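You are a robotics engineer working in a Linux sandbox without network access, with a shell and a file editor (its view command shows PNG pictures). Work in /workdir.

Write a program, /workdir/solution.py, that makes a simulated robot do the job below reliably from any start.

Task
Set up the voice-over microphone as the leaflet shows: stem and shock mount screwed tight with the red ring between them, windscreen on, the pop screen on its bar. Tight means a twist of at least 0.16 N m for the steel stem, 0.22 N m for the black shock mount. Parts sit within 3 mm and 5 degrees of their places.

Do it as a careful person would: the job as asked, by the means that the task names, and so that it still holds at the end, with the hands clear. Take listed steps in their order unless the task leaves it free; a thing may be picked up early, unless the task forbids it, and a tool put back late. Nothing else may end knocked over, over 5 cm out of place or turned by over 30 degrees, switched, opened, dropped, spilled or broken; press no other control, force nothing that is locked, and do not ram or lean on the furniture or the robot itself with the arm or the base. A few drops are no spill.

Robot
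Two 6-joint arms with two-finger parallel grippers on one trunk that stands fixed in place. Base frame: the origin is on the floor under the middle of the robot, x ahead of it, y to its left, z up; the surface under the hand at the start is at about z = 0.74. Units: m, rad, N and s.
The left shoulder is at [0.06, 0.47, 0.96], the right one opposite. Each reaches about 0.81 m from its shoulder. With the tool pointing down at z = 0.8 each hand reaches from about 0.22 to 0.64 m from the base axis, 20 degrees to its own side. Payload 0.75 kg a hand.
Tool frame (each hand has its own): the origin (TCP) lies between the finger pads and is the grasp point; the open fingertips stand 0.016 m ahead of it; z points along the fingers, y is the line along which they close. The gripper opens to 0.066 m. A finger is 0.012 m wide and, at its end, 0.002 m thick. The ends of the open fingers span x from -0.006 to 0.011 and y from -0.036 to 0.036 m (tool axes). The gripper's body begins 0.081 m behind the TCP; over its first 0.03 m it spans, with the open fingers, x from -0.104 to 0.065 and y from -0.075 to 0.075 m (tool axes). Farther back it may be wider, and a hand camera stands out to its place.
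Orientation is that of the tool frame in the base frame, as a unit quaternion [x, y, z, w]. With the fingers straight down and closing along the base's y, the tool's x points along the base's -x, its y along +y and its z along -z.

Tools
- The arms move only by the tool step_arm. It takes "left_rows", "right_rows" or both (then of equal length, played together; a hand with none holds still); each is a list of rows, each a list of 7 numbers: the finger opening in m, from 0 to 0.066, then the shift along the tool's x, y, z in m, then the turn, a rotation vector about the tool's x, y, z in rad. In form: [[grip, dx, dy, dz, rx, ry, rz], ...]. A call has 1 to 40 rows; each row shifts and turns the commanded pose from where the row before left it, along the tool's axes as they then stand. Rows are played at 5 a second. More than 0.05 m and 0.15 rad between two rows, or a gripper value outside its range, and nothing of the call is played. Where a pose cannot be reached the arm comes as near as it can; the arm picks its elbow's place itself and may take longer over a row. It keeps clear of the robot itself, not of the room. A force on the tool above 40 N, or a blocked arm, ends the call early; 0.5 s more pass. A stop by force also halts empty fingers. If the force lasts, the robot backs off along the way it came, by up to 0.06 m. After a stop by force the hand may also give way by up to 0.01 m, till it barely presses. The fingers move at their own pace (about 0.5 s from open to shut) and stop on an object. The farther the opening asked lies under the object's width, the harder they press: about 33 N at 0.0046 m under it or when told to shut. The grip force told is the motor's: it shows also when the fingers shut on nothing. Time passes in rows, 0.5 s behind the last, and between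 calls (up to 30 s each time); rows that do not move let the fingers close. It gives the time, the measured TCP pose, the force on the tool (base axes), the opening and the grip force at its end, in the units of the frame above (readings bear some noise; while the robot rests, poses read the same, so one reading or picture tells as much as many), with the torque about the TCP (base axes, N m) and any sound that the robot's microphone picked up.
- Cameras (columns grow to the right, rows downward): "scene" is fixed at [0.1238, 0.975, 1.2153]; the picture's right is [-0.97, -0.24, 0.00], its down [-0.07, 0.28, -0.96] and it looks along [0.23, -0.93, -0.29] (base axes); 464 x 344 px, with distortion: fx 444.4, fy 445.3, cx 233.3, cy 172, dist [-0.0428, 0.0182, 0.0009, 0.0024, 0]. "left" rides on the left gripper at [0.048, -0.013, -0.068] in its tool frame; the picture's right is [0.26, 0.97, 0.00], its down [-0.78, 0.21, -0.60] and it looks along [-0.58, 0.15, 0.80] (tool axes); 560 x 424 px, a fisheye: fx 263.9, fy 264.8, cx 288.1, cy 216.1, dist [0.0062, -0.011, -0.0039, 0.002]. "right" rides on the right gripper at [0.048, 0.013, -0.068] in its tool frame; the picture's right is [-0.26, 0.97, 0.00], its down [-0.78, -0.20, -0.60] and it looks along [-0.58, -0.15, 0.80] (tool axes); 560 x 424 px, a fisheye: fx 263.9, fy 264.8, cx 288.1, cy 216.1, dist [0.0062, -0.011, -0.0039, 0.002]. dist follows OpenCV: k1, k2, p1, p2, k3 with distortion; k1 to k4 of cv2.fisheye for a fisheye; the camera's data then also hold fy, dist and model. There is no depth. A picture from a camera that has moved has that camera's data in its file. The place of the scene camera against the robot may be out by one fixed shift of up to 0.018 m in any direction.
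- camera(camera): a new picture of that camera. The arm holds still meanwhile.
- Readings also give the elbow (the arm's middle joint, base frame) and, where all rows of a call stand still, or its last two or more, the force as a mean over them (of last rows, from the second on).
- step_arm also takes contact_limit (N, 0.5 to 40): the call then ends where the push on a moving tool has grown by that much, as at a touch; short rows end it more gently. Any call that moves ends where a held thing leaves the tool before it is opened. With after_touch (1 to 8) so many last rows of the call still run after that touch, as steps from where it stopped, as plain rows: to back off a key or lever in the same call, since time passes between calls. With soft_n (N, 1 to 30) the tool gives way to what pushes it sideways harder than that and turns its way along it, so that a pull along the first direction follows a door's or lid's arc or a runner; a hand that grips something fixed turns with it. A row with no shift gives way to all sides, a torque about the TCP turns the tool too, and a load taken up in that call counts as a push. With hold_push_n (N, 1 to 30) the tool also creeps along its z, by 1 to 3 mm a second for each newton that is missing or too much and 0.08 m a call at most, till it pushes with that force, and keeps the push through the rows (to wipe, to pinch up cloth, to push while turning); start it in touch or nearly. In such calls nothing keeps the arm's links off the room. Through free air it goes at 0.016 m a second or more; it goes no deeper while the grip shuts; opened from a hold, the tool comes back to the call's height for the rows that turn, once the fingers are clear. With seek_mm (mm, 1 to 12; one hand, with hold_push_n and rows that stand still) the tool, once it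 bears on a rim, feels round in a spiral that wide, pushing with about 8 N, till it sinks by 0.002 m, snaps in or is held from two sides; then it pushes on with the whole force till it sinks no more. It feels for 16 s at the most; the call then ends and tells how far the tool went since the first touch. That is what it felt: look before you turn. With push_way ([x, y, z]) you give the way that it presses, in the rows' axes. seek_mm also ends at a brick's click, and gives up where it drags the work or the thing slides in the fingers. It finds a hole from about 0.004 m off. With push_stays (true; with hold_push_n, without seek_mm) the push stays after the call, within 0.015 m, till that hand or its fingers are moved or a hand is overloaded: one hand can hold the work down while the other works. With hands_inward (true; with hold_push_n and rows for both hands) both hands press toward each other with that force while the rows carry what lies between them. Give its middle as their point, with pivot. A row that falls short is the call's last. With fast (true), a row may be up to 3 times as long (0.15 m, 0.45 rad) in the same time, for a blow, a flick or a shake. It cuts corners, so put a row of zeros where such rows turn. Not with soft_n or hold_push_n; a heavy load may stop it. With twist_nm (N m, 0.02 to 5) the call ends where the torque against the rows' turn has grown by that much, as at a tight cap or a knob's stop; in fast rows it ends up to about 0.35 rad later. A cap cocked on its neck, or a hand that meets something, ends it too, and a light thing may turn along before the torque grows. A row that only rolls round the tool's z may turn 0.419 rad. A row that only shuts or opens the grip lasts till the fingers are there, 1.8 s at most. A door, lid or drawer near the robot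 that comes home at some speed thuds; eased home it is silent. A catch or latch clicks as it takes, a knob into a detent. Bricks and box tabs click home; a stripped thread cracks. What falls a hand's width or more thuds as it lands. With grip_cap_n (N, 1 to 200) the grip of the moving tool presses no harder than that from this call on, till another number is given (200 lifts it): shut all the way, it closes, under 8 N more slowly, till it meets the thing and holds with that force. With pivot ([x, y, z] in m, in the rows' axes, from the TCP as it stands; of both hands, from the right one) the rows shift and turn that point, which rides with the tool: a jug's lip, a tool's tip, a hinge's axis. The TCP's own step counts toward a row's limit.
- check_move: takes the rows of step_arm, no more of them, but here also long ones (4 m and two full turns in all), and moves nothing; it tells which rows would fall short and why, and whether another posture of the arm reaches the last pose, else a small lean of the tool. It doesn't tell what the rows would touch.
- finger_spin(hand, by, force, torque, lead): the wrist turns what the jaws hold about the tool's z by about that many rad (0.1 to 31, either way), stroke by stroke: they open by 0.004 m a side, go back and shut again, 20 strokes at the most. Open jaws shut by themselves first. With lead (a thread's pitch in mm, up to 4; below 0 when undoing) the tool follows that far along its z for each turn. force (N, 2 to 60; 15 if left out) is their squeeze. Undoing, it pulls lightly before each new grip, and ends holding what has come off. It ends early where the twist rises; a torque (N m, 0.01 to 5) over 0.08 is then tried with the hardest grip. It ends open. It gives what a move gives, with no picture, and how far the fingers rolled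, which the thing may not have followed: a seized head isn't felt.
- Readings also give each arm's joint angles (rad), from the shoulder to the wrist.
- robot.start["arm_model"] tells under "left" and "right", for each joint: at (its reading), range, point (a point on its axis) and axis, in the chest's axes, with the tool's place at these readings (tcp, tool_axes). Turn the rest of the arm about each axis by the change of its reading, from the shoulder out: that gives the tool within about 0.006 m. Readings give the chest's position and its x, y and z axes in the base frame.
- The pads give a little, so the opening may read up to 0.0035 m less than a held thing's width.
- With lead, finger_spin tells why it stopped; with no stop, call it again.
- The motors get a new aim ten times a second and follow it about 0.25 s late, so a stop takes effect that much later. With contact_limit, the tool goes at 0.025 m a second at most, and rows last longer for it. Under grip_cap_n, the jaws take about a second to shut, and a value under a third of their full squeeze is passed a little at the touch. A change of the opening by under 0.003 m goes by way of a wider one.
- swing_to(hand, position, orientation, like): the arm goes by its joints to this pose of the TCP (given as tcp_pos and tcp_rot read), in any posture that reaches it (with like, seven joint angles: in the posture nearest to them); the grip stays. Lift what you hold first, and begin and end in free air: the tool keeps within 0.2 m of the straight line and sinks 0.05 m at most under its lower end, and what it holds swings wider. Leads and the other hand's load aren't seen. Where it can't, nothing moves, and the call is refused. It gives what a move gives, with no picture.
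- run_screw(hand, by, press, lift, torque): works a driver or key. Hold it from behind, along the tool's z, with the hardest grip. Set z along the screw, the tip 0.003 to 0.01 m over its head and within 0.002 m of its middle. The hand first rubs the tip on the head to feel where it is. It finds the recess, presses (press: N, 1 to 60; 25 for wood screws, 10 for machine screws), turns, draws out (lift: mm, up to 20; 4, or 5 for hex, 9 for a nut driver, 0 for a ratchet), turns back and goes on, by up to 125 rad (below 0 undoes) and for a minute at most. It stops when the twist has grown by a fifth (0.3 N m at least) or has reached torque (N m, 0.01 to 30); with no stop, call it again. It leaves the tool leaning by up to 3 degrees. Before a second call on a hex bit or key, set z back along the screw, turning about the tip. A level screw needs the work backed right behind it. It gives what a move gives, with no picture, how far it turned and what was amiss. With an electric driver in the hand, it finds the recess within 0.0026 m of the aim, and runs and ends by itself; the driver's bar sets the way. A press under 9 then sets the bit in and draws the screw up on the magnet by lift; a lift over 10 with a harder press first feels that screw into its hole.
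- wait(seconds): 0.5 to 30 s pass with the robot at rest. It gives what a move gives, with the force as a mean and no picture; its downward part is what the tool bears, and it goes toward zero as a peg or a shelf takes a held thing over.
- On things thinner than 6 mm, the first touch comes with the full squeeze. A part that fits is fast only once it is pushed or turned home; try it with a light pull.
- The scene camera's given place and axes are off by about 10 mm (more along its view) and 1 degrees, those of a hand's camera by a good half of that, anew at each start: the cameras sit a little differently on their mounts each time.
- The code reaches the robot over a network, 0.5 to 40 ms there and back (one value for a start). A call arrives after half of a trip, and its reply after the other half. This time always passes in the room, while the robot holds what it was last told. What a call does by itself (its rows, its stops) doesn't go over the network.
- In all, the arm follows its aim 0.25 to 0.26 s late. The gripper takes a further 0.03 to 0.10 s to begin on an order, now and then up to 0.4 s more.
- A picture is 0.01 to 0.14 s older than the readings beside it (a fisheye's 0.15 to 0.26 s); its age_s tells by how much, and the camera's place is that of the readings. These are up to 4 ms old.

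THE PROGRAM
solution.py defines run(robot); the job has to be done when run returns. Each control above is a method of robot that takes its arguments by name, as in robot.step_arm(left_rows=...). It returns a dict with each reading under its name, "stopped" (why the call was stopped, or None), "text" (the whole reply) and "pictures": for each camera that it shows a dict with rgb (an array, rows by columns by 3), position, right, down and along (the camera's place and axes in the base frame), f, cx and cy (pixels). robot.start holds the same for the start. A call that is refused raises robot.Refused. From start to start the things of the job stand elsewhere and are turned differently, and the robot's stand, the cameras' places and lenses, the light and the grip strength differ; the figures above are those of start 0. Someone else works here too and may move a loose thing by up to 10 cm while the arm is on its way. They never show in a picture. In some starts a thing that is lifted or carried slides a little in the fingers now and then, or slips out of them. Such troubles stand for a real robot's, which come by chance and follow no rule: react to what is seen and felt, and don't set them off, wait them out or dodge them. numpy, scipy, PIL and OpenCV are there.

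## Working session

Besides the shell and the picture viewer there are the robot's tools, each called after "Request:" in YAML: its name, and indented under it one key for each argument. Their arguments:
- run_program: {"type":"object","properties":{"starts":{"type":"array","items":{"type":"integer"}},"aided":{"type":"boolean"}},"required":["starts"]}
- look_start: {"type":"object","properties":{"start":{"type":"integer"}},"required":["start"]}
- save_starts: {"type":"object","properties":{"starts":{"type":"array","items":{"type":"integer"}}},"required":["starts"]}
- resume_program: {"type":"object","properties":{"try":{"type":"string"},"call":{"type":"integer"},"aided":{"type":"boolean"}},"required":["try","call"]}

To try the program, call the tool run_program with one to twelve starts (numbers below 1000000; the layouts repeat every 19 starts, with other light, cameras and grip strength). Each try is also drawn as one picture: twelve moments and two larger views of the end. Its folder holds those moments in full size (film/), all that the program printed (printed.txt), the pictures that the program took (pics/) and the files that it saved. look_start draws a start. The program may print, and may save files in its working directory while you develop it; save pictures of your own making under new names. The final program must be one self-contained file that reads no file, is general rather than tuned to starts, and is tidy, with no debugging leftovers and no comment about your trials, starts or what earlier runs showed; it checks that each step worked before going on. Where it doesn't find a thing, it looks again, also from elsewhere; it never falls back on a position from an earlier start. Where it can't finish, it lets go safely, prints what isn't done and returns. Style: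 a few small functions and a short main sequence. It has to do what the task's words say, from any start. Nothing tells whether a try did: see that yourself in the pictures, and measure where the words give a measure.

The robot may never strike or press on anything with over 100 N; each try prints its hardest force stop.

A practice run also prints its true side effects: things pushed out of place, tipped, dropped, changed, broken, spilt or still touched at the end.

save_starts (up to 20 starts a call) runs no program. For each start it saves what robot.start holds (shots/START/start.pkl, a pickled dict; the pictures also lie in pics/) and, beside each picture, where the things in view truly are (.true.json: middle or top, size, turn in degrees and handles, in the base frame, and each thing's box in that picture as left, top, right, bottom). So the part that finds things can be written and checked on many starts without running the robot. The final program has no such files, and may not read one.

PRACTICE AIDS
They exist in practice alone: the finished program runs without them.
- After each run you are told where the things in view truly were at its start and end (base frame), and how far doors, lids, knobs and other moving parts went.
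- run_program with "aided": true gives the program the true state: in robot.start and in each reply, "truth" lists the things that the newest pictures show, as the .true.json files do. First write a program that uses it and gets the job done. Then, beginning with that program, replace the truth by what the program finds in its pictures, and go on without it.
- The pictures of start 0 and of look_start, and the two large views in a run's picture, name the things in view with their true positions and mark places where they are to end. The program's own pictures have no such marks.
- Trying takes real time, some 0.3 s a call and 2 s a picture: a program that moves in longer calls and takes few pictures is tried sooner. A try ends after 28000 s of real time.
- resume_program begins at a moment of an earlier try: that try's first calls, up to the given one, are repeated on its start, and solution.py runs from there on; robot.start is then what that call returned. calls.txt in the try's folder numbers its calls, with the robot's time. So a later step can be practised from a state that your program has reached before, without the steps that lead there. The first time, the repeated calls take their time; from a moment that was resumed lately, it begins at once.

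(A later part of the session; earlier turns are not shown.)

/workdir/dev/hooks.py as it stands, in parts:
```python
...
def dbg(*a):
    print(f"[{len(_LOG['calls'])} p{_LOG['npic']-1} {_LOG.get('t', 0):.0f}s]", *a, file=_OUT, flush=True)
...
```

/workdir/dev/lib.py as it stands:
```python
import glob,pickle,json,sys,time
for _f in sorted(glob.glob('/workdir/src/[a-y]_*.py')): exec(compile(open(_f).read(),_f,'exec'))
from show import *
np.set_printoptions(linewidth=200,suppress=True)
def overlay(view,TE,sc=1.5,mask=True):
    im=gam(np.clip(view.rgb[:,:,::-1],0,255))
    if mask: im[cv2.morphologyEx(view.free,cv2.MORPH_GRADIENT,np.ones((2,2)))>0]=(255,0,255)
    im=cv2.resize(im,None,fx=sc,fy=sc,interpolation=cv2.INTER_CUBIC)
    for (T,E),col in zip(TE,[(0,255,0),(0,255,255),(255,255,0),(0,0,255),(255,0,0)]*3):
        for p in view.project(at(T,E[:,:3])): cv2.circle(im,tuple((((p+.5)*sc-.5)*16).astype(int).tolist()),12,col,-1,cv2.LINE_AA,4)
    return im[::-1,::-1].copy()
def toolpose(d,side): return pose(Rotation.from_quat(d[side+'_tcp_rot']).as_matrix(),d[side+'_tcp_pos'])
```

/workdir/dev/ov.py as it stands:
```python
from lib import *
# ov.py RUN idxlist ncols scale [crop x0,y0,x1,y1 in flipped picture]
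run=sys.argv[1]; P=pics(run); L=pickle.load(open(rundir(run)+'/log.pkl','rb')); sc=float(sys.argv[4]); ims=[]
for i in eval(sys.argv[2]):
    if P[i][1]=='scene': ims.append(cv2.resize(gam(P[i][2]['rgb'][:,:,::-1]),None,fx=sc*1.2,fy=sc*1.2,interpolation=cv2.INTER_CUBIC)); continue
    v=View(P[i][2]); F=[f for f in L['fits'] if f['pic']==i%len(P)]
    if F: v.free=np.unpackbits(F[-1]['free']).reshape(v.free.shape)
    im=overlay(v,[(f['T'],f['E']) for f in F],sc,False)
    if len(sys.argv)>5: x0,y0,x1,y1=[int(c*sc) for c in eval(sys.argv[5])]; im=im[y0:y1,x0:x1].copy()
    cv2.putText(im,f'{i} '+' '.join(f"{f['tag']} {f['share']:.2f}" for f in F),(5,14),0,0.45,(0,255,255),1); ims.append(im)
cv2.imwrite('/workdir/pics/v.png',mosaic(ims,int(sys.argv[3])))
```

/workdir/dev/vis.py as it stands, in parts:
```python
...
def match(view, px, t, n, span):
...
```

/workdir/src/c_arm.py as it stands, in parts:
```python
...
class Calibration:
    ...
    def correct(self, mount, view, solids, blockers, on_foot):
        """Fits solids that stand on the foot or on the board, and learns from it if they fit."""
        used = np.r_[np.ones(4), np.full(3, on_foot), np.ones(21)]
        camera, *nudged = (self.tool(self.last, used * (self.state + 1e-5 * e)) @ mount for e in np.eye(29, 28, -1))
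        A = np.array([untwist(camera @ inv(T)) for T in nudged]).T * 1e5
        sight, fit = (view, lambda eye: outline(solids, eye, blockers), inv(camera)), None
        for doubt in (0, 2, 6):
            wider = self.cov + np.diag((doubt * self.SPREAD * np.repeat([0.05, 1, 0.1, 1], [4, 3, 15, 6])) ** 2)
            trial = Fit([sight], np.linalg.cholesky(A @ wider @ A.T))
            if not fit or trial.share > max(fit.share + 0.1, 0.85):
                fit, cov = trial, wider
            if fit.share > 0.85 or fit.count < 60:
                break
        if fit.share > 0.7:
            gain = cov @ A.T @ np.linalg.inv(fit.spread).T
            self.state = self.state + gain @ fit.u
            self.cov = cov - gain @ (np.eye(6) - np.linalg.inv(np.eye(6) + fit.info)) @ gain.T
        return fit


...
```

```bash
cd /workdir; grep -n "plan windscreen" runs/038_start419/dbg.txt; awk '/plan windscreen/{f=1} /plan bar/{f=0} f' runs/038_start419/dbg.txt | grep -v match | cut -c1-210 | head -120
```

```text
831:[669 p81 804s] plan windscreen 1.6 right [30, 60, 30] 1.6 [30.  0.]
874:[703 p90 864s] plan windscreen 1.46 right [30, 60, 30] 1.5 [30.  0.]
[669 p81 804s] plan windscreen 1.6 right [30, 60, 30] 1.6 [30.  0.]
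[669 p81 804s] travel left 0.67 [ -2.54 212.18 218.  ] [ -5.71 426.28 330.16] [ -5.71 426.28 330.16]
[670 p81 810s] travel right 0.86 [ 28.57  -6.28 280.81] [  50.47 -210.22  280.81] [  50.47 -210.22  100.81]
[673 p82 816s]   fit correct: share 0.86 n 363 m 1.21 |u| 1.4 d [ 0.2  0.2  1.2  0.4  0.9 -0.3]
[673 p82 816s]   fit correct: share 0.98 n 178 m 1.34 |u| 1.2 d [-0.1 -0.1 -0.  -0.3  0.3 -2.5]
[673 p82 816s]   fit fit:windscreen share 0.99 n 110 m 1.25 |u| 0.7 d [-2.5 -0.9 -0.   0.   0.   1.3]
[676 p83 819s]   fit correct: share 0.84 n 417 m 1.16 |u| 0.9 d [ 0.2  0.   0.  -0.4  1.3 -0.4]
[676 p83 819s]   fit correct: share 0.83 n 418 m 1.18 |u| 0.9 d [ 0.1 -0.1  0.2 -2.3  7.3 -0.7]
[676 p83 819s]   fit correct: share 0.81 n 418 m 1.16 |u| 0.5 d [ 0.  -0.1  0.2 -4.8  8.2 -0.6]
[676 p83 819s]   fit correct: share 0.98 n 148 m 1.32 |u| 0.7 d [-0.   0.2  0.   0.  -0.1 -0.6]
[676 p83 819s]   fit fit:windscreen share 0.89 n 111 m 1.08 |u| 0.5 d [-0.1  0.1 -0.1  0.   0.   0. ]
[677 p83 821s] home [1.2 0.8 1.4] [ 0.3 -0.3 -0.1]
[679 p84 822s]   fit correct: share 0.87 n 297 m 1.11 |u| 1.1 d [ 0.1 -0.3  0.6  0.6  0.5  0.1]
[679 p84 822s]   fit correct: share 0.73 n 66 m 0.77 |u| 1.4 d [-0.2  0.2 -0.   1.2  1.  -0.8]
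[679 p84 822s]   fit correct: share 0.95 n 42 m 0.82 |u| 2.2 d [ 10.2  -0.5   1.8  -1.6 -17.3  -3.6]
[679 p84 822s]   fit fit:windscreen share 0.24 n 98 m 0.28 |u| 0.5 d [ 0.3 -0.  -0.1  0.   0.  -0. ]
[679 p84 822s] FAILED the windscreen is no longer where it was
[683 p84 827s] travel right 0.62 [  43.74 -207.73  201.33] [ -12.79 -466.05  330.55] [ -12.79 -466.05  330.55]
[684 p84 832s] travel left 0.67 [ -5.63 426.84 331.12] [-66.64 159.96 220.  ] [-66.64 159.96 220.  ]
[687 p85 836s]   fit correct: share 0.98 n 235 m 1.50 |u| 1.1 d [ 1.1  0.1 -0.1  0.4 -0.7  1.9]
[687 p85 836s]   fit correct: share 0.99 n 166 m 1.46 |u| 0.4 d [ 0.   0.   0.   0.3 -0.3 -0.5]
[687 p85 836s] travel left 0.68 [-68.03 158.97 220.74] [  8.63 120.19 220.  ] [  8.63 120.19 220.  ]
[690 p86 839s]   fit correct: share 0.89 n 170 m 1.24 |u| 0.4 d [ 0.2  0.2 -0.   0.3 -0.7  0.2]
[690 p86 839s]   fit correct: share 1.00 n 96 m 1.31 |u| 1.0 d [ 0.2 -0.3 -0.3 -0.4  0.  -0.2]
[690 p86 839s] travel left 0.68 [  9.38 119.63 219.96] [-48.52 196.13 220.  ] [-48.52 196.13 220.  ]
[693 p87 846s]   fit correct: share 0.91 n 563 m 1.37 |u| 0.8 d [-0.3 -0.5  0.4 -1.   0.9 -0.8]
[693 p87 846s]   fit correct: share 0.98 n 191 m 1.43 |u| 0.9 d [ 0.1  0.1  0.1 -0.3 -0.6 -0.8]
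[693 p87 846s] travel left 0.66 [-49.16 196.1  217.98] [ -5.48 426.18 330.27] [ -5.48 426.18 330.27]
[694 p87 850s] travel right 0.67 [ -13.51 -466.63  329.67] [ -53.82 -121.91  220.  ] [ -53.82 -121.91  220.  ]
[697 p88 855s]   fit correct: share 0.92 n 403 m 1.35 |u| 4.5 d [ -8.1  -4.8  -5.5 -16.4  12.7   2.9]
[697 p88 855s]   fit correct: share 0.95 n 277 m 1.34 |u| 2.6 d [-1.4  0.4  0.3  1.8 -1.  -8.5]
[697 p88 855s] travel right 0.68 [ -50.05 -118.69  224.94] [ -15.34 -159.64  220.  ] [ -15.34 -159.64  220.  ]
[700 p89 859s]   fit correct: share 0.89 n 231 m 1.26 |u| 1.3 d [-0.8 -0.4 -0.5 -2.4 -0.9  0.2]
[700 p89 859s]   fit correct: share 0.95 n 152 m 1.28 |u| 0.8 d [ 0.2  0.1 -0.1  0.6 -0.5 -0.9]
[700 p89 859s] travel right 0.68 [ -13.4  -159.34  220.45] [ -67.8  -149.55  220.  ] [ -67.8  -149.55  220.  ]
[703 p90 864s]   fit correct: share 0.85 n 498 m 1.25 |u| 1.9 d [-1.4  0.1 -1.4 -2.5  4.5  0.4]
[703 p90 864s]   fit correct: share 0.97 n 242 m 1.34 |u| 1.2 d [-0.2 -0.2  0.3  0.8 -0.8 -0.7]
[703 p90 864s] found pop screen [ -62.98 -185.49    0.      0.      0.     -0.39] [([-61, -185], -90.0, 0, [0, 114])]
[703 p90 864s] found bar [ -72.4  -109.68    0.      0.      0.      0.13] [([-71, -110], -90.0, 0, [0, 150])]
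[703 p90 864s] found windscreen [  47.46 -196.4    -0.13    0.      0.     30.72] [([49, -196], -90.0, 0, [0, 58])]
[703 p90 864s] plan windscreen 1.46 right [30, 60, 30] 1.5 [30.  0.]
[703 p90 864s] travel right 0.32 [ -67.   -149.04  219.83] [  47.65 -211.3   100.68] [  47.65 -211.3   100.68]
[706 p91 870s]   fit correct: share 0.84 n 404 m 1.20 |u| 1.9 d [-2.   0.5  0.7 -0.8  2.3  1.7]
[706 p91 870s]   fit correct: share 0.81 n 377 m 1.19 |u| 1.0 d [-2.   0.5  0.7 -3.7  3.6 -0. ]
[706 p91 870s]   fit correct: share 0.80 n 375 m 1.18 |u| 0.5 d [-2.   0.4  0.7 -6.2  4.4 -0.9]
[706 p91 870s]   fit correct: share 0.98 n 184 m 1.35 |u| 1.1 d [-0.1 -0.2  0.   0.6  0.8 -1.6]
[706 p91 870s]   fit fit:windscreen share 1.00 n 110 m 1.28 |u| 0.2 d [-0.1  0.2  0.   0.   0.   0.8]
[709 p92 873s]   fit correct: share 0.83 n 431 m 1.14 |u| 1.0 d [-0.3  0.1  0.2 -0.2  1.5 -0.1]
[709 p92 873s]   fit correct: share 0.83 n 430 m 1.16 |u| 1.1 d [-0.4 -0.3  0.4 -1.1 10.9 -2.9]
[709 p92 873s]   fit correct: share 0.81 n 430 m 1.14 |u| 0.5 d [-0.4 -0.5  0.5 -3.6 12.3 -2.9]
[709 p92 873s]   fit correct: share 0.98 n 149 m 1.32 |u| 1.5 d [-0.  -0.1  0.   1.1  0.6 -1.2]
[709 p92 873s]   fit fit:windscreen share 0.82 n 112 m 1.04 |u| 0.3 d [ 0.1 -0.1 -0.   0.   0.   0.1]
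[710 p92 875s] home [-0.2  1.3 -0.2] [ 0.5 -0.3 -0.1]
[712 p93 876s]   fit correct: share 0.84 n 298 m 1.08 |u| 0.7 d [ 0.3 -0.1  0.3  0.2  0.7 -0.2]
[712 p93 876s]   fit correct: share 0.81 n 297 m 1.07 |u| 0.7 d [ 0.1 -0.4  0.4 -1.5  5.   0.2]
[712 p93 876s]   fit correct: share 0.83 n 306 m 1.10 |u| 0.7 d [-0.1 -0.9  0.6 -5.8  7.5 16.3]
[712 p93 876s]   fit correct: share 0.98 n 43 m 0.85 |u| 1.7 d [-0.2  0.1 -0.   1.6  1.2 -1.1]
[712 p93 876s]   fit fit:windscreen share 0.94 n 105 m 1.13 |u| 0.6 d [-0.2  0.1  0.1  0.   0.   0.2]
[712 p93 876s] windscreen at [  47.23 -196.14   -0.02    0.      0.     30.78] F [-6.1, -3.8, 3.7] [0.05, 0.18, 0.15] w 0.0656 0.1 [([49, -196], -90.0, 0, [0, 58])] 
[713 p93 878s] windscreen shut [  47.23 -196.14   -0.02    0.      0.     30.78] F [-3.7, -2.7, 3.3] [-0.06, 0.0, 0.07] w 0.0467 26.2 [([50, -194], -89.0, 1, [2, 61])] ('hold', [17.8, 1.6, 30.0, 76.2, -131.8, -
[714 p93 880s] windscreen lifted [  47.49 -195.29   49.99   -0.09    0.01   30.85] F [-1.0, 1.0, -6.4] [0.0, -0.22, -0.2] w 0.0467 26.3 [([50, -193], -89.0, 0, [52, 110])] ('hold', [17.8, 1.6, 30.0, 76.2, -131.
[714 p93 880s] travel right 0.75 [  48.74 -195.03  244.86] [ 31.19  -0.46 316.87] [ 31.19  -0.46 316.87]
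[715 p93 885s] travel left 0.68 [ -5.98 427.03 332.58] [ -2.06 211.8  220.  ] [ -2.06 211.8  220.  ]
[718 p94 891s]   fit correct: share 0.95 n 530 m 1.42 |u| 1.0 d [-0.4  0.  -0.7  1.   0.9 -0.4]
[718 p94 891s]   fit correct: share 1.00 n 182 m 1.45 |u| 0.4 d [-0.  -0.1 -0.1  0.   0.4 -0.2]
[720 p95 892s]   fit correct: share 0.00 n 0 m 0.00 |u| 0.0 d [0. 0. 0. 0. 0. 0.]
[720 p95 892s]   fit correct: share 1.00 n 51 m 1.08 |u| 0.8 d [-0.6 -0.8 -0.2 -1.3  0.9  0.6]
[720 p95 892s]   fit correct: share 0.00 n 0 m 0.00 |u| 0.0 d [0. 0. 0. 0. 0. 0.]
[720 p95 892s]   fit fit:windscreen share 0.87 n 180 m 1.15 |u| 2.5 d [ -0.9  -1.5   1.    4.6 -19.2  -3.2]
[720 p95 892s]   fit fit:windscreen share 0.91 n 178 m 1.22 |u| 1.8 d [ -0.8  -1.5   0.9   8.4 -39.5  -5.6]
[720 p95 892s]   fit fit:windscreen share 0.91 n 179 m 1.23 |u| 1.6 d [ -0.8  -1.5   0.9  15.  -38.4  -2.6]
[720 p95 892s]   fit fit:windscreen share 0.26 n 191 m 0.32 |u| 2.2 d [-1.3 -1.6  0.6  1.6 -7.7 -1.2]
[720 p95 892s]   fit fit:windscreen share 0.90 n 178 m 1.20 |u| 2.9 d [ -4.1  -1.5  -5.3   8.8 -41.   -5.9]
[720 p95 892s]   fit fit:windscreen share 0.91 n 179 m 1.22 |u| 1.7 d [ -4.1  -1.4  -5.3  15.6 -41.3  -2.1]
[720 p95 892s]   fit fit:windscreen share 0.17 n 201 m 0.21 |u| 2.3 d [-1.4 -1.6  0.6  1.4 -8.5 -1. ]
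[720 p95 892s]   fit fit:windscreen share 0.26 n 191 m 0.36 |u| 2.6 d [ -5.   -1.   -3.6   3.7 -86.4  -2.4]
[720 p95 892s]   fit fit:windscreen share 0.91 n 179 m 1.21 |u| 2.2 d [ -7.4  -1.3 -11.5  15.6 -39.3  -2. ]
[720 p95 892s]   fit fit:windscreen share 0.16 n 214 m 0.19 |u| 2.1 d [-0.7 -1.5  1.2  3.2  3.4 -2.1]
[720 p95 892s]   fit fit:windscreen share 0.20 n 218 m 0.24 |u| 1.9 d [-0.4 -1.5  2.9  5.6  6.9 -4.1]
[720 p95 892s]   fit fit:windscreen share 0.92 n 180 m 1.22 |u| 2.9 d [-10.7  -1.2 -17.6  17.1 -39.   -2.4]
[720 p95 892s]   fit fit:windscreen share 0.12 n 225 m 0.16 |u| 0.6 d [ 0.4 -0.4 -0.1 -1.2  0.1  0.6]
[720 p95 892s]   fit fit:windscreen share 0.19 n 221 m 0.23 |u| 1.8 d [ -1.7  -1.5   0.3   6.1 -25.7  -4.4]
[720 p95 892s]   fit fit:windscreen share 0.31 n 254 m 0.38 |u| 3.1 d [  4.9  -1.7  17.   36.6 -59.9  -4.1]
[720 p95 892s]   fit fit:windscreen share 0.12 n 236 m 0.15 |u| 0.5 d [-0.2  0.3  0.  -1.5 -4.5  1. ]
[720 p95 892s]   fit fit:windscreen share 0.24 n 250 m 0.30 |u| 2.6 d [ -0.5  -1.2   6.3   8.2 -14.5  -5.3]
[720 p95 892s]   fit fit:windscreen share 0.30 n 219 m 0.37 |u| 3.0 d [  2.4  -1.7  14.5  44.3 -64.6  -4.9]
[720 p95 892s] windscreen over [ 33.08   2.65 282.19   1.89  -1.56  -0.23] F [-6.6, -8.2, -3.1] [0.14, -0.07, 0.0] w 0.0467 26.0 [([33, 2], -120.0, 4, [280, 341])] ('hold', [16.4, -0.1, 31.4, 77.1, -133.9, -19.
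[721 p95 894s] home [-1.9  0.9 -0.3] [0.1 0.5 0.4]
[722 p95 896s] home [0.7 0.4 0. ] [-0.1  0.1 -0.1]
[723 p95 897s]   slide [-0.09 -0.26 -2.29] [11.3, 16.4, 3.9]
[724 p95 898s]   slide [ 0.43  0.73 -2.99] [9.7, 13.8, 4.5]
[725 p95 899s]   slide [-0.2  -0.14 -5.9 ] [10.7, 15.2, 3.1]
[726 p95 900s]   feed [ 0.81 -0.6  26.15] [10.7, 14.6, 3.5]
[727 p95 901s]   feed [-0.55  0.26 20.89] [2.4, 1.4, 4.1]
[728 p95 902s]   feed [ 0.42 -0.91 15.86] [-1.2, -1.5, 2.6]
[729 p95 903s]   feed [-0.05  0.11 11.42] [0.9, 2.4, 4.4]
[730 p95 904s]   feed [0.1  0.21 8.08] [8.6, 12.9, 0.9]
[731 p95 905s]   feed [ 0.75 -0.92  2.23] [-2.6, -4.1, 0.5]
[732 p95 906s]   feed [1.27 0.95 0.69] [5.2, 7.3, 10.8]
[733 p95 906s]   feed [1.22 1.   0.69] [5.9, 8.2, 11.7]
[734 p95 908s]   feed [1.37 1.24 0.52] [4.7, 6.4, 14.1]
[736 p96 909s]   fit correct: share 0.94 n 531 m 1.41 |u| 0.9 d [ 0.2 -0.1  0.1  0.   0.3  0.1]
[736 p96 909s]   fit correct: share 0.99 n 175 m 1.43 |u| 0.3 d [-0.  -0.  -0.  -0.2  0.1  0.1]
[738 p97 910s]   fit correct: share 0.97 n 95 m 1.23 |u| 0.9 d [-0.2  0.5 -0.6  0.5 -0.   0.2]
[738 p97 910s]   fit correct: share 1.00 n 67 m 1.16 |u| 0.5 d [ 0.  -0.1  0.1 -0.1 -0.2  0.9]
[738 p97 910s]   fit fit:windscreen share 0.99 n 137 m 1.27 |u| 0.4 d [ 0.1  0.   0.   3.  -0.4 -1.7]
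[738 p97 910s]   fit fit:windscreen share 0.99 n 137 m 1.27 |u| 0.5 d [ 0.1  0.   0.   5.1 -0.1 -3. ]
[738 p97 910s]   fit fit:windscreen share 0.99 n 138 m 1.29 |u| 0.4 d [ 0.1  0.1  0.  10.9  1.8 -0.8]
[738 p97 910s]   fit fit:windscreen share 0.45 n 148 m 0.57 |u| 1.7 d [-0.7 -0.1 -1.4 -1.9 -9.6  1. ]
[738 p97 910s]   fit fit:windscreen share 0.99 n 137 m 1.26 |u| 2.4 d [-3.3  0.1 -6.1  4.8 -0.6 -2.7]
[738 p97 910s]   fit fit:windscreen share 0.99 n 138 m 1.28 |u| 0.9 d [-3.3  0.1 -6.1 10.7  1.9 -0.8]
[738 p97 910s]   fit fit:windscreen share 0.27 n 177 m 0.36 |u| 0.5 d [-0.2 -0.1 -0.1 -0.8 -6.2  0.4]
[738 p97 910s]   fit fit:windscreen share 0.33 n 171 m 0.43 |u| 1.0 d [ -1.   -0.1  -2.4   0.9 -30.8  -0.4]
[738 p97 910s]   fit fit:windscreen share 0.99 n 138 m 1.28 |u| 1.8 d [ -6.7   0.2 -12.2  10.3   1.2  -0.7]
[738 p97 910s]   fit fit:windscreen share 0.30 n 187 m 0.38 |u| 0.6 d [-0.4 -0.1 -0.3  0.8 -3.8 -0.5]
[738 p97 910s]   fit fit:windscreen share 0.30 n 187 m 0.40 |u| 0.6 d [ -0.4  -0.1  -0.9   1.8 -29.2  -1. ]
[738 p97 910s]   fit fit:windscreen share 0.99 n 138 m 1.26 |u| 2.6 d [-10.1   0.2 -18.4  10.1   1.   -0.8]
[738 p97 910s]   fit fit:windscreen share 0.29 n 146 m 0.37 |u| 0.5 d [-0.4 -0.1  0.2  1.6 -0.6 -0.9]
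[738 p97 910s]   fit fit:windscreen share 0.32 n 146 m 0.39 |u| 0.4 d [ -0.7  -0.2  -0.5   2.  -12.2  -1.2]
[738 p97 910s]   fit fit:windscreen share 0.31 n 153 m 0.38 |u| 1.3 d [   4.8   -0.3    4.9   -9.8 -225.     0.6]
```

```bash
cd /workdir; sed -n '770,800p' runs/037_start421/calls.txt | tr '\n' ';'; echo; wc -l runs/037_start421/calls.txt; grep -c camera runs/037_start421/calls.txt; grep camera runs/037_start421/calls.txt | sed -n '105,115p'
```

```text
770 907.3 s step_arm;771 908.1 s step_arm;772 909.0 s step_arm;773 910.5 s step_arm;774 911.5 s wait;775 911.5 s camera;776 912.6 s wait;777 912.7 s camera;778 917.8 s step_arm;779 922.7 s step_arm;780 923.7 s wait;781 923.7 s camera;782 925.4 s step_arm;783 926.4 s wait;784 926.4 s camera;785 928.4 s step_arm;786 929.4 s wait;787 929.5 s camera;788 930.5 s step_arm;789 932.8 s step_arm;790 935.0 s step_arm;791 939.9 s step_arm;792 940.9 s wait;793 940.9 s camera;794 942.0 s wait;795 942.0 s camera;796 944.8 s step_arm;797 946.6 s step_arm;798 948.4 s step_arm;799 949.5 s step_arm;800 950.4 s step_arm;
964 runs/037_start421/calls.txt
141
818 966.6 s camera
820 967.8 s camera
825 984.1 s camera
828 986.8 s camera
831 990.0 s camera
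834 994.1 s camera
837 998.1 s camera
847 1016.3 s camera
850 1019.4 s camera
853 1025.8 s camera
857 1034.2 s camera
```

```bash
cd /workdir; cat > dev/wide1.py <<'E'
import re,glob,numpy as np
rx=re.compile(r'\[(\d+) p(\d+) \S+\]   fit correct: share (\S+) n (\d+) m (\S+) \|u\| (\S+) d \[(.*)\]')
tot=0
for f in sorted(glob.glob('/workdir/runs/0[23]*/dbg.txt')):
    run=int(f.split('/')[-2][:3])
    pics={}
    for l in open(f):
        m=rx.match(l)
        if m:
            n=int(m[4]); me=float(m[5])
            if run<36: me=me*n/(n+30) if n else 0
            pics.setdefault(int(m[2]),[]).append(dict(s=float(m[3]),n=n,m=me,u=float(m[6]),d=np.array(m[7].split(),float)))
    for p,F in pics.items():
        i=0; g=0; tot+=1
        while i<len(F):
            fit=None; seq=[]
            for k in range(3):
                if i>=len(F): break
                t=F[i]; i+=1; seq.append(t)
                if not fit or t['s']>max(fit['s']+.1,.85): fit=t
                if fit['s']>.85 or fit['n']<60: break
            if fit is not seq[0] and seq[0]['s']!=.85:
                print(f.split('/')[-2],p,g,' | '.join(f"{t['s']:.2f} n{t['n']} m{t['m']:.2f} u{t['u']} {np.linalg.norm(t['d'][:3]):.1f}mm {np.linalg.norm(t['d'][3:]):.0f}mr" for t in seq))
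            g+=1
print(tot)
E
python dev/wide1.py | tail -120
```

```text
028_start248 74 1 0.49 n65 m0.53 u1.1 0.1mm 2mr | 1.00 n21 m0.55 u2.1 9.9mm 18mr
028_start250 35 1 0.81 n63 m0.85 u1.0 0.5mm 1mr | 1.00 n62 m1.09 u1.2 3.8mm 6mr
028_start254 106 0 0.71 n78 m0.80 u0.8 0.2mm 0mr | 0.95 n41 m0.84 u2.5 10.9mm 40mr
028_start254 106 1 0.63 n133 m0.70 u3.3 10.7mm 8mr | 1.00 n104 m1.21 u2.0 10.6mm 29mr
028_start256 5 1 0.49 n247 m0.62 u1.4 7.7mm 16mr | 0.50 n247 m0.67 u3.6 15.5mm 70mr | 0.96 n278 m1.42 u1.9 34.7mm 12mr
030_start300 99 0 0.79 n178 m1.01 u0.8 0.5mm 1mr | 0.89 n242 m1.12 u1.3 0.7mm 14mr | 0.92 n159 m1.26 u1.3 0.6mm 4mr
030_start333 86 1 0.79 n106 m0.91 u0.8 0.1mm 0mr | 0.92 n105 m1.09 u1.0 0.7mm 6mr
031_start304 79 1 0.64 n77 m0.69 u0.7 0.1mm 0mr | 0.76 n68 m0.82 u1.0 1.6mm 6mr | 0.89 n57 m0.85 u1.2 3.6mm 25mr
032_start300 19 0 0.43 n171 m0.51 u1.3 0.5mm 1mr | 1.00 n169 m1.49 u2.1 3.1mm 30mr
032_start300 20 0 0.71 n282 m0.93 u3.3 0.8mm 1mr | 0.99 n271 m1.44 u1.9 3.6mm 21mr
032_start300 29 0 0.31 n167 m0.39 u0.6 0.3mm 0mr | 0.79 n166 m0.97 u4.2 8.0mm 42mr | 0.99 n164 m1.45 u2.9 7.5mm 82mr
032_start300 29 1 0.41 n102 m0.46 u1.0 2.8mm 1mr | 0.88 n117 m0.97 u4.9 6.5mm 56mr
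032_start300 30 0 0.31 n272 m0.35 u0.6 0.1mm 0mr | 0.97 n259 m1.25 u5.8 8.3mm 71mr
032_start300 30 1 0.36 n152 m0.41 u0.9 0.9mm 3mr | 0.96 n153 m1.21 u4.9 8.0mm 63mr
032_start300 88 0 0.49 n143 m0.58 u2.3 0.5mm 0mr | 0.98 n133 m1.41 u1.7 2.6mm 24mr
032_start300 89 0 0.75 n276 m0.92 u3.4 0.8mm 1mr | 1.00 n268 m1.44 u1.6 3.7mm 20mr
032_start300 92 0 0.52 n151 m0.60 u2.9 0.8mm 0mr | 0.98 n145 m1.43 u2.0 3.2mm 27mr
032_start300 94 0 0.78 n151 m0.95 u3.7 0.9mm 2mr | 0.99 n146 m1.44 u1.3 2.0mm 18mr
032_start300 95 0 0.69 n267 m0.90 u2.1 0.5mm 2mr | 0.99 n267 m1.43 u2.8 4.8mm 36mr
032_start300 95 1 0.80 n182 m1.01 u3.5 1.9mm 22mr | 0.93 n180 m1.28 u2.3 5.6mm 25mr
032_start300 153 0 0.35 n113 m0.37 u0.3 0.1mm 0mr | 0.79 n118 m0.90 u3.3 8.4mm 31mr | 1.00 n78 m1.19 u2.8 8.3mm 82mr
032_start300 153 1 0.69 n81 m0.70 u2.7 7.3mm 13mr | 0.82 n84 m0.88 u2.1 8.3mm 28mr | 0.87 n86 m1.01 u1.7 10.2mm 50mr
032_start300 154 0 0.26 n325 m0.32 u0.5 0.1mm 1mr | 0.94 n316 m1.26 u6.1 8.2mm 82mr
032_start300 156 0 0.25 n328 m0.29 u0.4 0.1mm 1mr | 0.55 n340 m0.71 u4.2 16.3mm 30mr | 0.90 n365 m1.28 u3.1 20.0mm 56mr
032_start300 156 1 0.51 n182 m0.59 u4.3 12.6mm 7mr | 0.88 n188 m1.19 u3.3 17.6mm 28mr
032_start300 158 0 0.57 n353 m0.76 u3.6 9.4mm 5mr | 0.93 n365 m1.34 u2.1 13.2mm 7mr
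032_start300 159 0 0.54 n248 m0.70 u2.5 10.9mm 29mr | 0.64 n259 m0.88 u2.7 18.7mm 32mr | 0.98 n246 m1.45 u1.7 21.9mm 32mr
032_start300 177 0 0.80 n269 m1.02 u1.7 0.4mm 0mr | 0.96 n257 m1.31 u2.1 2.9mm 26mr
032_start307 64 1 0.82 n61 m0.90 u1.3 0.6mm 1mr | 1.00 n62 m1.13 u0.8 2.6mm 3mr
032_start307 72 0 0.75 n194 m1.07 u1.3 1.6mm 2mr | 0.81 n195 m1.14 u0.6 1.8mm 5mr | 0.87 n197 m1.19 u0.6 2.0mm 14mr
032_start307 81 0 0.09 n121 m0.10 u1.7 0.9mm 1mr | 0.73 n107 m0.80 u3.7 8.9mm 40mr | 0.88 n115 m1.12 u2.6 7.2mm 81mr
032_start307 81 1 0.65 n95 m0.68 u2.7 7.3mm 16mr | 0.92 n99 m1.04 u3.0 8.0mm 45mr
032_start307 82 0 0.32 n339 m0.39 u0.7 0.2mm 0mr | 0.95 n334 m1.36 u5.5 7.7mm 75mr
032_start307 82 1 0.41 n167 m0.46 u2.2 1.8mm 6mr | 1.00 n168 m1.36 u4.3 6.6mm 56mr
032_start307 83 0 0.23 n339 m0.28 u1.5 9.6mm 16mr | 0.98 n323 m1.21 u9.9 25.9mm 226mr
032_start307 83 1 0.23 n219 m0.26 u1.1 2.0mm 10mr | 0.18 n208 m0.19 u1.7 3.1mm 28mr | 0.99 n202 m1.36 u3.4 24.3mm 133mr
032_start307 85 0 0.44 n402 m0.57 u4.1 8.3mm 101mr | 0.86 n402 m1.19 u4.9 24.6mm 127mr
032_start307 85 1 0.54 n180 m0.69 u3.9 11.2mm 31mr | 0.94 n181 m1.30 u3.1 17.0mm 34mr
032_start307 86 0 0.32 n300 m0.37 u1.2 5.2mm 7mr | 0.31 n301 m0.37 u0.8 5.5mm 7mr | 0.98 n288 m1.48 u6.6 26.7mm 264mr
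032_start307 88 1 0.29 n209 m0.35 u1.5 4.4mm 7mr | 0.40 n220 m0.48 u2.7 6.7mm 37mr | 0.95 n212 m1.34 u4.1 23.5mm 115mr
032_start307 92 1 0.62 n263 m0.89 u2.2 5.6mm 10mr | 0.93 n264 m1.34 u2.6 12.8mm 11mr
032_start371 28 0 0.80 n295 m1.03 u2.4 0.5mm 1mr | 0.99 n294 m1.35 u1.6 3.4mm 20mr
032_start371 29 0 0.49 n94 m0.51 u2.3 1.0mm 1mr | 1.00 n92 m1.32 u1.7 2.9mm 22mr
032_start371 29 1 0.75 n79 m0.84 u2.0 1.5mm 9mr | 0.96 n81 m1.14 u1.2 3.0mm 12mr
032_start371 39 0 0.48 n96 m0.51 u1.6 0.5mm 0mr | 1.00 n95 m1.33 u1.7 2.2mm 22mr
032_start371 42 0 0.81 n295 m1.07 u1.7 0.4mm 1mr | 0.98 n295 m1.36 u1.9 3.7mm 23mr
032_start371 45 1 0.81 n98 m0.93 u1.0 0.1mm 1mr | 0.94 n99 m1.17 u0.4 1.0mm 3mr
032_start371 96 0 0.82 n364 m1.05 u1.7 0.4mm 1mr | 0.95 n365 m1.30 u2.1 3.1mm 26mr
032_start371 109 0 0.82 n312 m1.11 u2.1 1.8mm 4mr | 0.97 n327 m1.50 u2.2 3.1mm 32mr
032_start371 121 0 0.65 n364 m0.82 u3.1 0.7mm 1mr | 0.94 n364 m1.28 u2.1 4.0mm 23mr
032_start371 131 0 0.64 n70 m0.64 u1.4 1.4mm 2mr | 1.00 n73 m1.13 u1.3 2.4mm 20mr
032_start371 172 0 0.81 n364 m1.04 u2.6 0.5mm 1mr | 0.96 n364 m1.33 u1.7 2.9mm 20mr
032_start371 173 0 0.65 n107 m0.70 u2.9 1.2mm 1mr | 0.96 n105 m1.23 u1.8 1.6mm 23mr
032_start371 176 0 0.83 n365 m1.10 u2.3 0.5mm 2mr | 0.94 n364 m1.27 u1.5 2.4mm 18mr
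032_start371 182 0 0.84 n358 m1.10 u2.4 0.6mm 1mr | 0.97 n351 m1.30 u1.6 2.5mm 19mr
033_start317 19 0 0.82 n288 m1.12 u2.5 0.8mm 1mr | 0.97 n288 m1.30 u0.9 2.7mm 6mr
036_start240 25 0 0.81 n90 m0.99 u0.6 0.2mm 1mr | 0.99 n92 m1.23 u1.8 1.4mm 19mr
036_start240 27 0 0.74 n88 m0.95 u0.5 0.3mm 1mr | 1.00 n92 m1.25 u2.4 3.1mm 28mr
036_start241 53 1 0.78 n79 m0.94 u0.5 0.0mm 1mr | 0.92 n78 m1.12 u0.5 1.4mm 1mr
036_start245 6 0 0.77 n309 m1.13 u1.2 1.5mm 4mr | 0.99 n307 m1.56 u1.1 6.7mm 9mr
036_start246 29 1 0.79 n63 m0.75 u1.2 0.1mm 1mr | 0.92 n65 m1.00 u0.7 1.9mm 3mr
036_start247 2 0 0.54 n304 m0.83 u1.9 48.2mm 30mr | 0.55 n304 m0.83 u1.9 48.2mm 30mr | 0.98 n218 m1.48 u1.3 20.1mm 49mr
038_start413 6 0 0.65 n313 m0.94 u2.5 10.7mm 8mr | 0.96 n315 m1.44 u2.2 15.4mm 18mr
038_start419 84 1 0.73 n66 m0.77 u1.4 0.3mm 2mr | 0.95 n42 m0.82 u2.2 10.4mm 18mr
038_start419 113 0 0.83 n92 m0.97 u1.1 0.3mm 1mr | 0.90 n87 m1.04 u0.3 0.7mm 2mr | 0.97 n61 m1.10 u0.4 1.1mm 10mr
038_start421 90 1 0.80 n134 m1.10 u0.6 0.0mm 0mr | 0.86 n133 m1.14 u0.2 0.2mm 2mr | 0.95 n134 m1.19 u0.1 0.1mm 4mr
5128
```

```bash
cd /workdir/dev; OMP_NUM_THREADS=1 python ov.py 38_419 "[84,93]" 2 1.7
```

```text
(no output)
```

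View /workdir/pics/v.png

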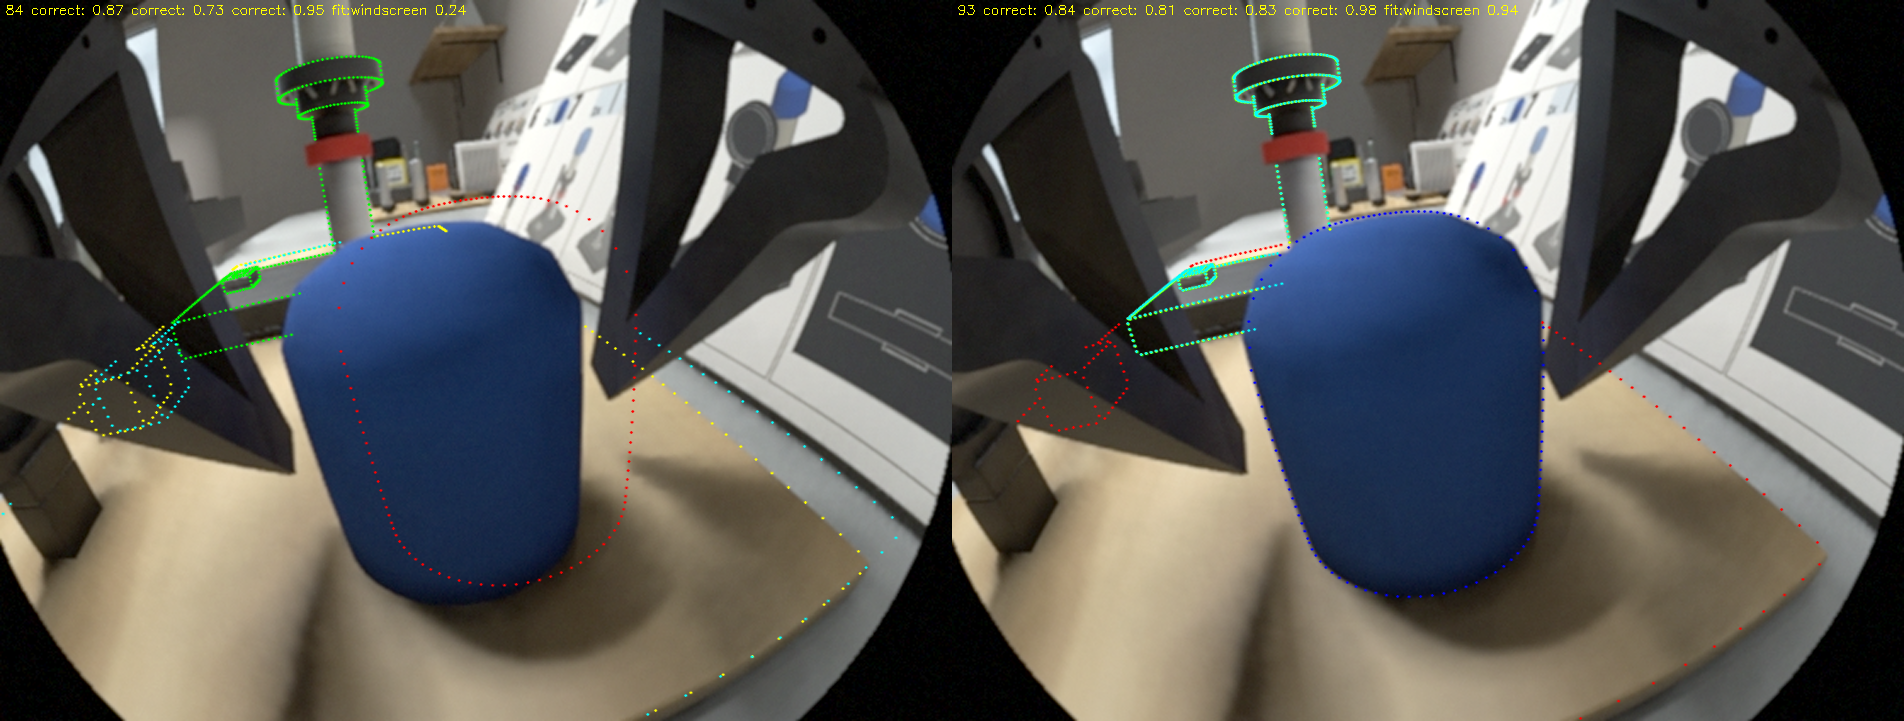

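```bash
cd /workdir; sed -i 's/if not fit or trial.share > max(fit.share + 0.1, 0.85):/if not fit or trial.share > 0.85 and trial.merit > fit.merit + 0.2:/' src/c_arm.py; grep -n "trial.merit" src/c_arm.py; sed -n '836,848p' runs/037_start421/calls.txt | tr '\n' ';'; echo; grep -l "slipped" runs/*/printed.txt | while read f; do echo $f $(grep slipped $f | sed 's/Trouble: the //; s/ has slipped.*//' | tr '\n' ','); done | grep -vE "runs/0(23|26|27|36)"; grep -v -E "  fit |match" runs/038_start421/dbg.txt | awk '/plan bar/{f=1} f' | cut -c1-260 | head -90
```

```text
94:            if not fit or trial.share > 0.85 and trial.merit > fit.merit + 0.2:
836 998.1 s wait;837 998.1 s camera;838 999.1 s step_arm;839 1001.5 s step_arm;840 1002.2 s step_arm;841 1003.1 s step_arm;842 1004.6 s step_arm;843 1006.0 s step_arm;844 1011.2 s step_arm;845 1015.2 s step_arm;846 1016.3 s wait;847 1016.3 s camera;848 1018.4 s step_arm;
runs/022_start200/printed.txt shock mount,
runs/022_start233/printed.txt shock mount,
runs/032_start371/printed.txt shock mount,
runs/034_start400/printed.txt stem,
runs/034_start405/printed.txt microphone,
runs/034_start411/printed.txt stem,
runs/037_start421/printed.txt pop screen,
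runs/038_start419/printed.txt stem,
[725 p85 845s] plan bar 2.23 right [40, 0, 40] 2.2 [-42.   0.]
[725 p85 845s] travel left 0.68 [  1.89 209.43 220.31] [-62.95 483.02 331.4 ] [-62.95 483.02 331.4 ]
[726 p85 850s] travel right 0.9 [ 15.6  -11.56 295.74] [ -89.87 -109.72  295.74] [ -89.87 -109.72  155.74]
[733 p87 860s] home [2.9 1.3 0.6] [ 0.1 -0.2 -0.3]
[736 p88 865s] home [2.1 1.  1.6] [ 0.1 -0.2 -0.2]
[739 p89 869s] home [-0.4 -1.4 -1.3] [-0.1  0.2 -0. ]
[742 p90 873s] home [-0.2  0.9 -0.3] [0.1 0.  0.1]
[744 p91 874s] bar at [ -67.93 -110.56   -0.3     0.      0.     -0.29] F [-3.4, -4.2, 4.0] [-0.2, -0.02, -0.22] w 0.0293 0.1 [([-70, -109], -90.0, 0, [0, 150])] 
[745 p91 875s] bar shut [ -67.93 -110.56   -0.3     0.      0.     -0.29] F [-1.7, -3.1, 3.4] [-0.21, 0.03, -0.22] w 0.0115 24.8 [([-70, -108], -90.0, 0, [0, 150])] ('hold', [57.1, -1.5, 72.6, -0.3, -139.8, -0.3])
[746 p91 877s] bar lifted [ -66.79 -112.29   48.74   -0.11   -0.42   -0.49] F [2.0, 3.0, -5.9] [-0.21, -0.08, -0.09] w 0.0115 25.2 [([-69, -109], -90.0, 1, [49, 200])] ('hold', [57.1, -1.5, 72.6, -0.3, -139.8, -0.3])
[746 p91 877s] travel right 0.5 [ -70.65 -111.06  141.03] [-45.19   1.02 160.31] [-45.19   1.02 160.31]
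[747 p91 879s] travel left 0.68 [-61.94 483.41 331.1 ] [-74.06 211.8  220.  ] [-74.06 211.8  220.  ]
[752 p93 886s] bar over [-45.08   4.37  67.61  -0.11   0.17  -0.03] F [-1.0, -5.0, -0.4] [0.12, -0.08, 0.13] w 0.0112 24.9 [([-45, 5], -90.0, 0, [68, 218])] ('hold', [56.2, -1.0, 72.8, -0.5, -140.1, -0.6])
[753 p93 890s] home [-0.9 -2.8 -3.1] [-0.1  0.2  0.4]
[754 p93 891s] home [-0.5  0.9 -1.3] [ 0.  -0.2  0. ]
[755 p93 892s]   slide [-1.03 -4.46 -0.56] [-2.3, -1.8, 5.5]
[756 p93 893s]   slide [-0.15 -0.31 -2.52] [-2.7, -5.5, 1.9]
[757 p93 894s]   slide [-0.26 -0.59 -6.27] [1.2, 1.6, 3.0]
[758 p93 896s]   feed [ 0.25  0.27 11.02] [6.0, 12.8, -5.0]
[759 p93 897s]   feed [-0.24  0.24  7.23] [1.3, 0.3, 3.0]
[760 p93 898s]   feed [-0.23  0.5   3.46] [-0.1, 1.4, 2.2]
[761 p93 898s]   feed [-0.18  0.25 -0.09] [-2.5, -2.7, 4.1]
[762 p93 899s]   feed [ 1.23  1.26 -0.45] [-1.0, -1.3, 7.9]
[763 p93 900s]   feed [ 3.14  1.38 -0.29] [-1.2, 0.5, 9.6]
[767 p95 903s] bar fed [-42.63   0.22   5.48  -0.5    2.19   0.4 ] F [-1.0, -0.2, 9.1] [-0.21, 0.12, -0.13] w 0.0115 24.8 [([-40, 2], -91.0, 2, [6, 156])] ('hold', [59.6, -1.6, 69.7, -0.8, -137.0, -1.1])
[768 p95 904s] home [-0.  -0.2 -0.4] [-0.2  0.  -0. ]
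[775 p97 910s] bar gap [-42.11   0.28   5.31  -0.08   1.78  -0.28] F [-0.7, -0.1, 1.4] [0.06, 0.03, -0.03] w 0.066 0.0 [([-40, 1], -91.0, 2, [6, 156])] 
[775 p97 910s] FAILED the bar is not seen on its seat
[779 p97 914s] travel left 0.78 [-78.86 227.39 253.86] [-62.29 482.7  331.09] [-62.29 482.7  331.09]
[784 p97 922s] travel right 0.62 [-83.34   3.29 201.67] [ -55.33 -405.17  331.27] [ -55.33 -405.17  331.27]
[785 p97 927s] travel left 0.67 [-63.68 482.59 331.29] [-45.38 133.02 220.  ] [-45.38 133.02 220.  ]
[788 p98 932s] travel left 0.68 [-49.73 129.17 220.23] [  4.05 149.25 220.  ] [  4.05 149.25 220.  ]
[791 p99 936s] travel left 0.67 [  9.28 152.07 218.31] [-72.98 188.16 220.  ] [-72.98 188.16 220.  ]
[794 p100 942s] travel left 0.67 [-74.28 188.06 220.52] [-61.69 482.15 330.91] [-61.69 482.15 330.91]
[795 p100 946s] travel right 0.67 [ -54.66 -404.56  334.47] [ -50.57 -163.37  220.  ] [ -50.57 -163.37  220.  ]
[798 p101 950s] travel right 0.68 [ -48.19 -159.86  220.86] [  -1.44 -131.2   220.  ] [  -1.44 -131.2   220.  ]
[801 p102 954s] travel right 0.68 [  -2.12 -130.86  221.26] [ -50.73 -201.79  220.  ] [ -50.73 -201.79  220.  ]
[804 p103 960s] found pop screen [ -57.48 -185.7     0.      0.      0.      0.73] [([-60, -184], -90.0, 0, [0, 114])]
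[804 p103 960s] found bar [-41.92   0.16   5.31  -0.08   1.78  -0.53] [([-40, 1], -91.0, 2, [6, 156])]
[804 p103 960s] plan bar 2.11 left [40, 0, 38] 2.1 [-42.   0.]
[804 p103 960s] travel right 0.67 [ -51.77 -201.85  219.62] [ -56.97 -404.76  331.15] [ -56.97 -404.76  331.15]
[805 p103 966s] travel left 0.62 [-61.84 483.32 332.91] [-58.67   0.48 201.63] [-58.67   0.48 161.63]
[812 p105 977s] home [2.3 1.2 1.9] [ 0.1  0.1 -0.1]
[815 p106 981s] home [ 0.8  0.4 -1.8] [ 0.2 -0.1  0.1]
[817 p107 982s] bar at [-39.96   0.82   5.39  -0.08   1.78  -0.15] F [-4.2, 11.5, 2.7] [0.17, 0.1, 0.18] w 0.0291 0.0 [([-40, 1], -91.0, 2, [6, 156])] 
[818 p107 983s] bar shut [-39.96   0.82   5.39  -0.08   1.78  -0.15] F [-2.9, 6.7, 2.5] [0.21, 0.1, 0.2] w 0.0115 25.7 [([-40, 2], -91.0, 2, [6, 156])] ('hold', [56.3, 0.1, 70.1, 0.2, -139.9, -0.1])
[818 p107 983s] travel right 0.68 [ -56.18 -404.91  333.77] [ -74.06 -211.8   220.  ] [ -74.06 -211.8   220.  ]
[823 p109 990s] bar over [-41.34   0.48   5.84   0.03   1.79  -0.28] F [-3.4, 6.1, 3.1] [0.11, 0.11, 0.1] w 0.0115 24.3 [([-40, 1], -91.0, 2, [6, 156])] ('hold', [57.3, 0.4, 68.7, 0.4, -139.8, 0.0])
[824 p109 992s] home [ 1.4 -0.5 -0.5] [ 0.  -0.4 -0.3]
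[825 p109 993s] home [-0.6  1.  -0.6] [0.1 0.4 0.1]
[826 p109 994s] home [-0.2  0.8 -0.6] [ 0.2 -0.2 -0.3]
[833 p111 1000s] bar gap [-41.75   0.79   6.11   0.31  -0.22  -0.62] F [5.5, -14.1, -5.3] [-0.18, -0.05, -0.23] w 0.0289 0.0 [([-42, 1], -91.0, 0, [6, 156])] 
[833 p111 1000s] plan pop screen 3.84 right [50, 90, 50] 3.8 [-42.   0.]
[833 p111 1000s] travel left 0.65 [-59.78  -0.24 211.59] [-62.86 481.25 331.02] [-62.86 481.25 331.02]
[834 p111 1006s] travel right 0.39 [ -73.53 -212.87  217.38] [ -57.17 -210.58  109.8 ] [ -57.17 -210.58   89.8 ]
[841 p113 1015s] home [1.4 0.7 0.1] [ 0.2 -0.1  0.3]
[844 p114 1019s] home [1.4 0.6 0.7] [ 0.2  0.1 -0. ]
[847 p115 1023s] home [0.9 1.1 0.5] [ 0.2 -0.   0. ]
[849 p116 1024s] pop screen at [ -57.96 -185.82    0.08    0.      0.      0.89] F [-3.5, -3.0, 4.1] [0.22, 0.04, 0.18] w 0.0389 0.1 [([-60, -184], -90.0, 0, [0, 114])] 
[850 p116 1025s] pop screen shut [ -57.96 -185.82    0.08   -0.      0.      0.89] F [-4.1, -3.8, 7.0] [-0.01, 0.04, 0.12] w 0.0155 24.8 [([-59, -184], -90.0, 0, [0, 114])] ('hold', [20.0, 0.7, 21.4, 97.7, -97.1, -45.5])
[851 p116 1028s] pop screen lifted [ -59.99 -186.17   49.09   -0.51    0.1     0.88] F [4.7, 2.3, -5.0] [-0.17, -0.09, -0.18] w 0.0155 25.2 [([-61, -183], -90.0, 1, [48, 163])] ('hold', [20.0, 0.7, 21.4, 97.7, -97.1, -45.5])
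[851 p116 1028s] travel right 0.5 [ -59.31 -189.58   78.18] [-41.42  -3.67 225.06] [-41.42  -3.67 225.06]
[852 p116 1030s] travel left 0.68 [-64.87 481.86 333.08] [-74.06 211.8  220.  ] [-74.06 211.8  220.  ]
[857 p118 1038s] pop screen over [-42.75   0.85 199.14   0.4    0.02   0.24] F [-5.0, -4.8, -0.7] [0.06, 0.11, 0.08] w 0.0155 25.6 [([-42, 2], -91.0, 1, [198, 313])] ('hold', [19.7, 0.2, 21.6, 97.5, -97.0, -45.3])
[858 p118 1041s] home [ 1.5  0.1 -0.1] [0.  0.3 0. ]
[859 p118 1043s] home [1.4 2.2 1. ] [-0.1 -0.3 -0. ]
[860 p118 1044s] home [ 0.7 -0.5  0. ] [ 0.2 -0.  -0.4]
[861 p118 1046s]   slide [-2.79 -2.57  0.29] [0.8, 1.0, 4.9]
[862 p118 1047s]   slide [ 0.7  -0.89  0.38] [-4.8, -4.6, 3.0]
[863 p118 1048s]   slide [ 0.98 -0.26  0.52] [-5.4, -4.7, 2.4]
[864 p118 1048s]   slide [2.32 1.26 0.26] [-6.3, -5.5, 3.1]
[865 p118 1049s]   slide [ 4.52  3.22 -0.26] [-5.6, -5.1, 3.8]
[866 p118 1050s]   slide [ 4.69  4.61 -1.81] [-5.5, -6.3, 1.5]
[867 p118 1051s]   slide [ 5.85  6.41 -4.13] [-6.8, -7.7, 2.4]
[868 p118 1053s]   feed [-1.27  0.03 10.8 ] [-7.3, -5.2, -0.7]
[869 p118 1054s]   feed [-1.91 -0.75  6.61] [0.8, -0.2, 2.7]
[870 p118 1055s]   feed [-0.38 -0.31  3.52] [-5.6, -5.9, 2.2]
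[871 p118 1056s]   feed [-0.65  0.25  0.28] [0.7, -0.6, 4.3]
[872 p118 1056s]   feed [-0.45  1.18  0.33] [-1.5, -2.0, 7.9]
[873 p118 1058s]   feed [0.12 1.32 0.26] [2.8, 0.2, 8.8]
[877 p120 1060s] pop screen fed [-41.94   1.35 138.2    0.27   0.14  -0.28] F [1.6, 0.8, 9.3] [-0.07, 0.02, 0.22] w 0.0155 24.7 [([-41, 2], -91.0, 1, [137, 252])] ('hold', [19.5, 0.1, 21.7, 97.4, -96.4, -45.5])
[878 p120 1062s] home [ 0.6 -0.8 -0.6] [ 0.  -0.  -0.1]
[885 p122 1068s] pop screen gap [-42.38  -0.13 138.29   0.53  -0.02  -0.48] F [-0.8, 2.2, 1.1] [0.03, 0.01, -0.02] w 0.0289 0.1 [([-42, 1], -91.0, 0, [138, 252])] 
[889 p122 1072s] travel left 0.78 [-76.83 233.48 253.25] [-62.51 481.16 330.75] [-62.51 481.16 330.75]
[894 p122 1080s] travel right 0.87 [-46.89 -46.08 284.44] [ -56.68 -405.15  331.46] [ -56.68 -405.15  331.46]
[895 p122 1085s] cpu 74.178866871
```

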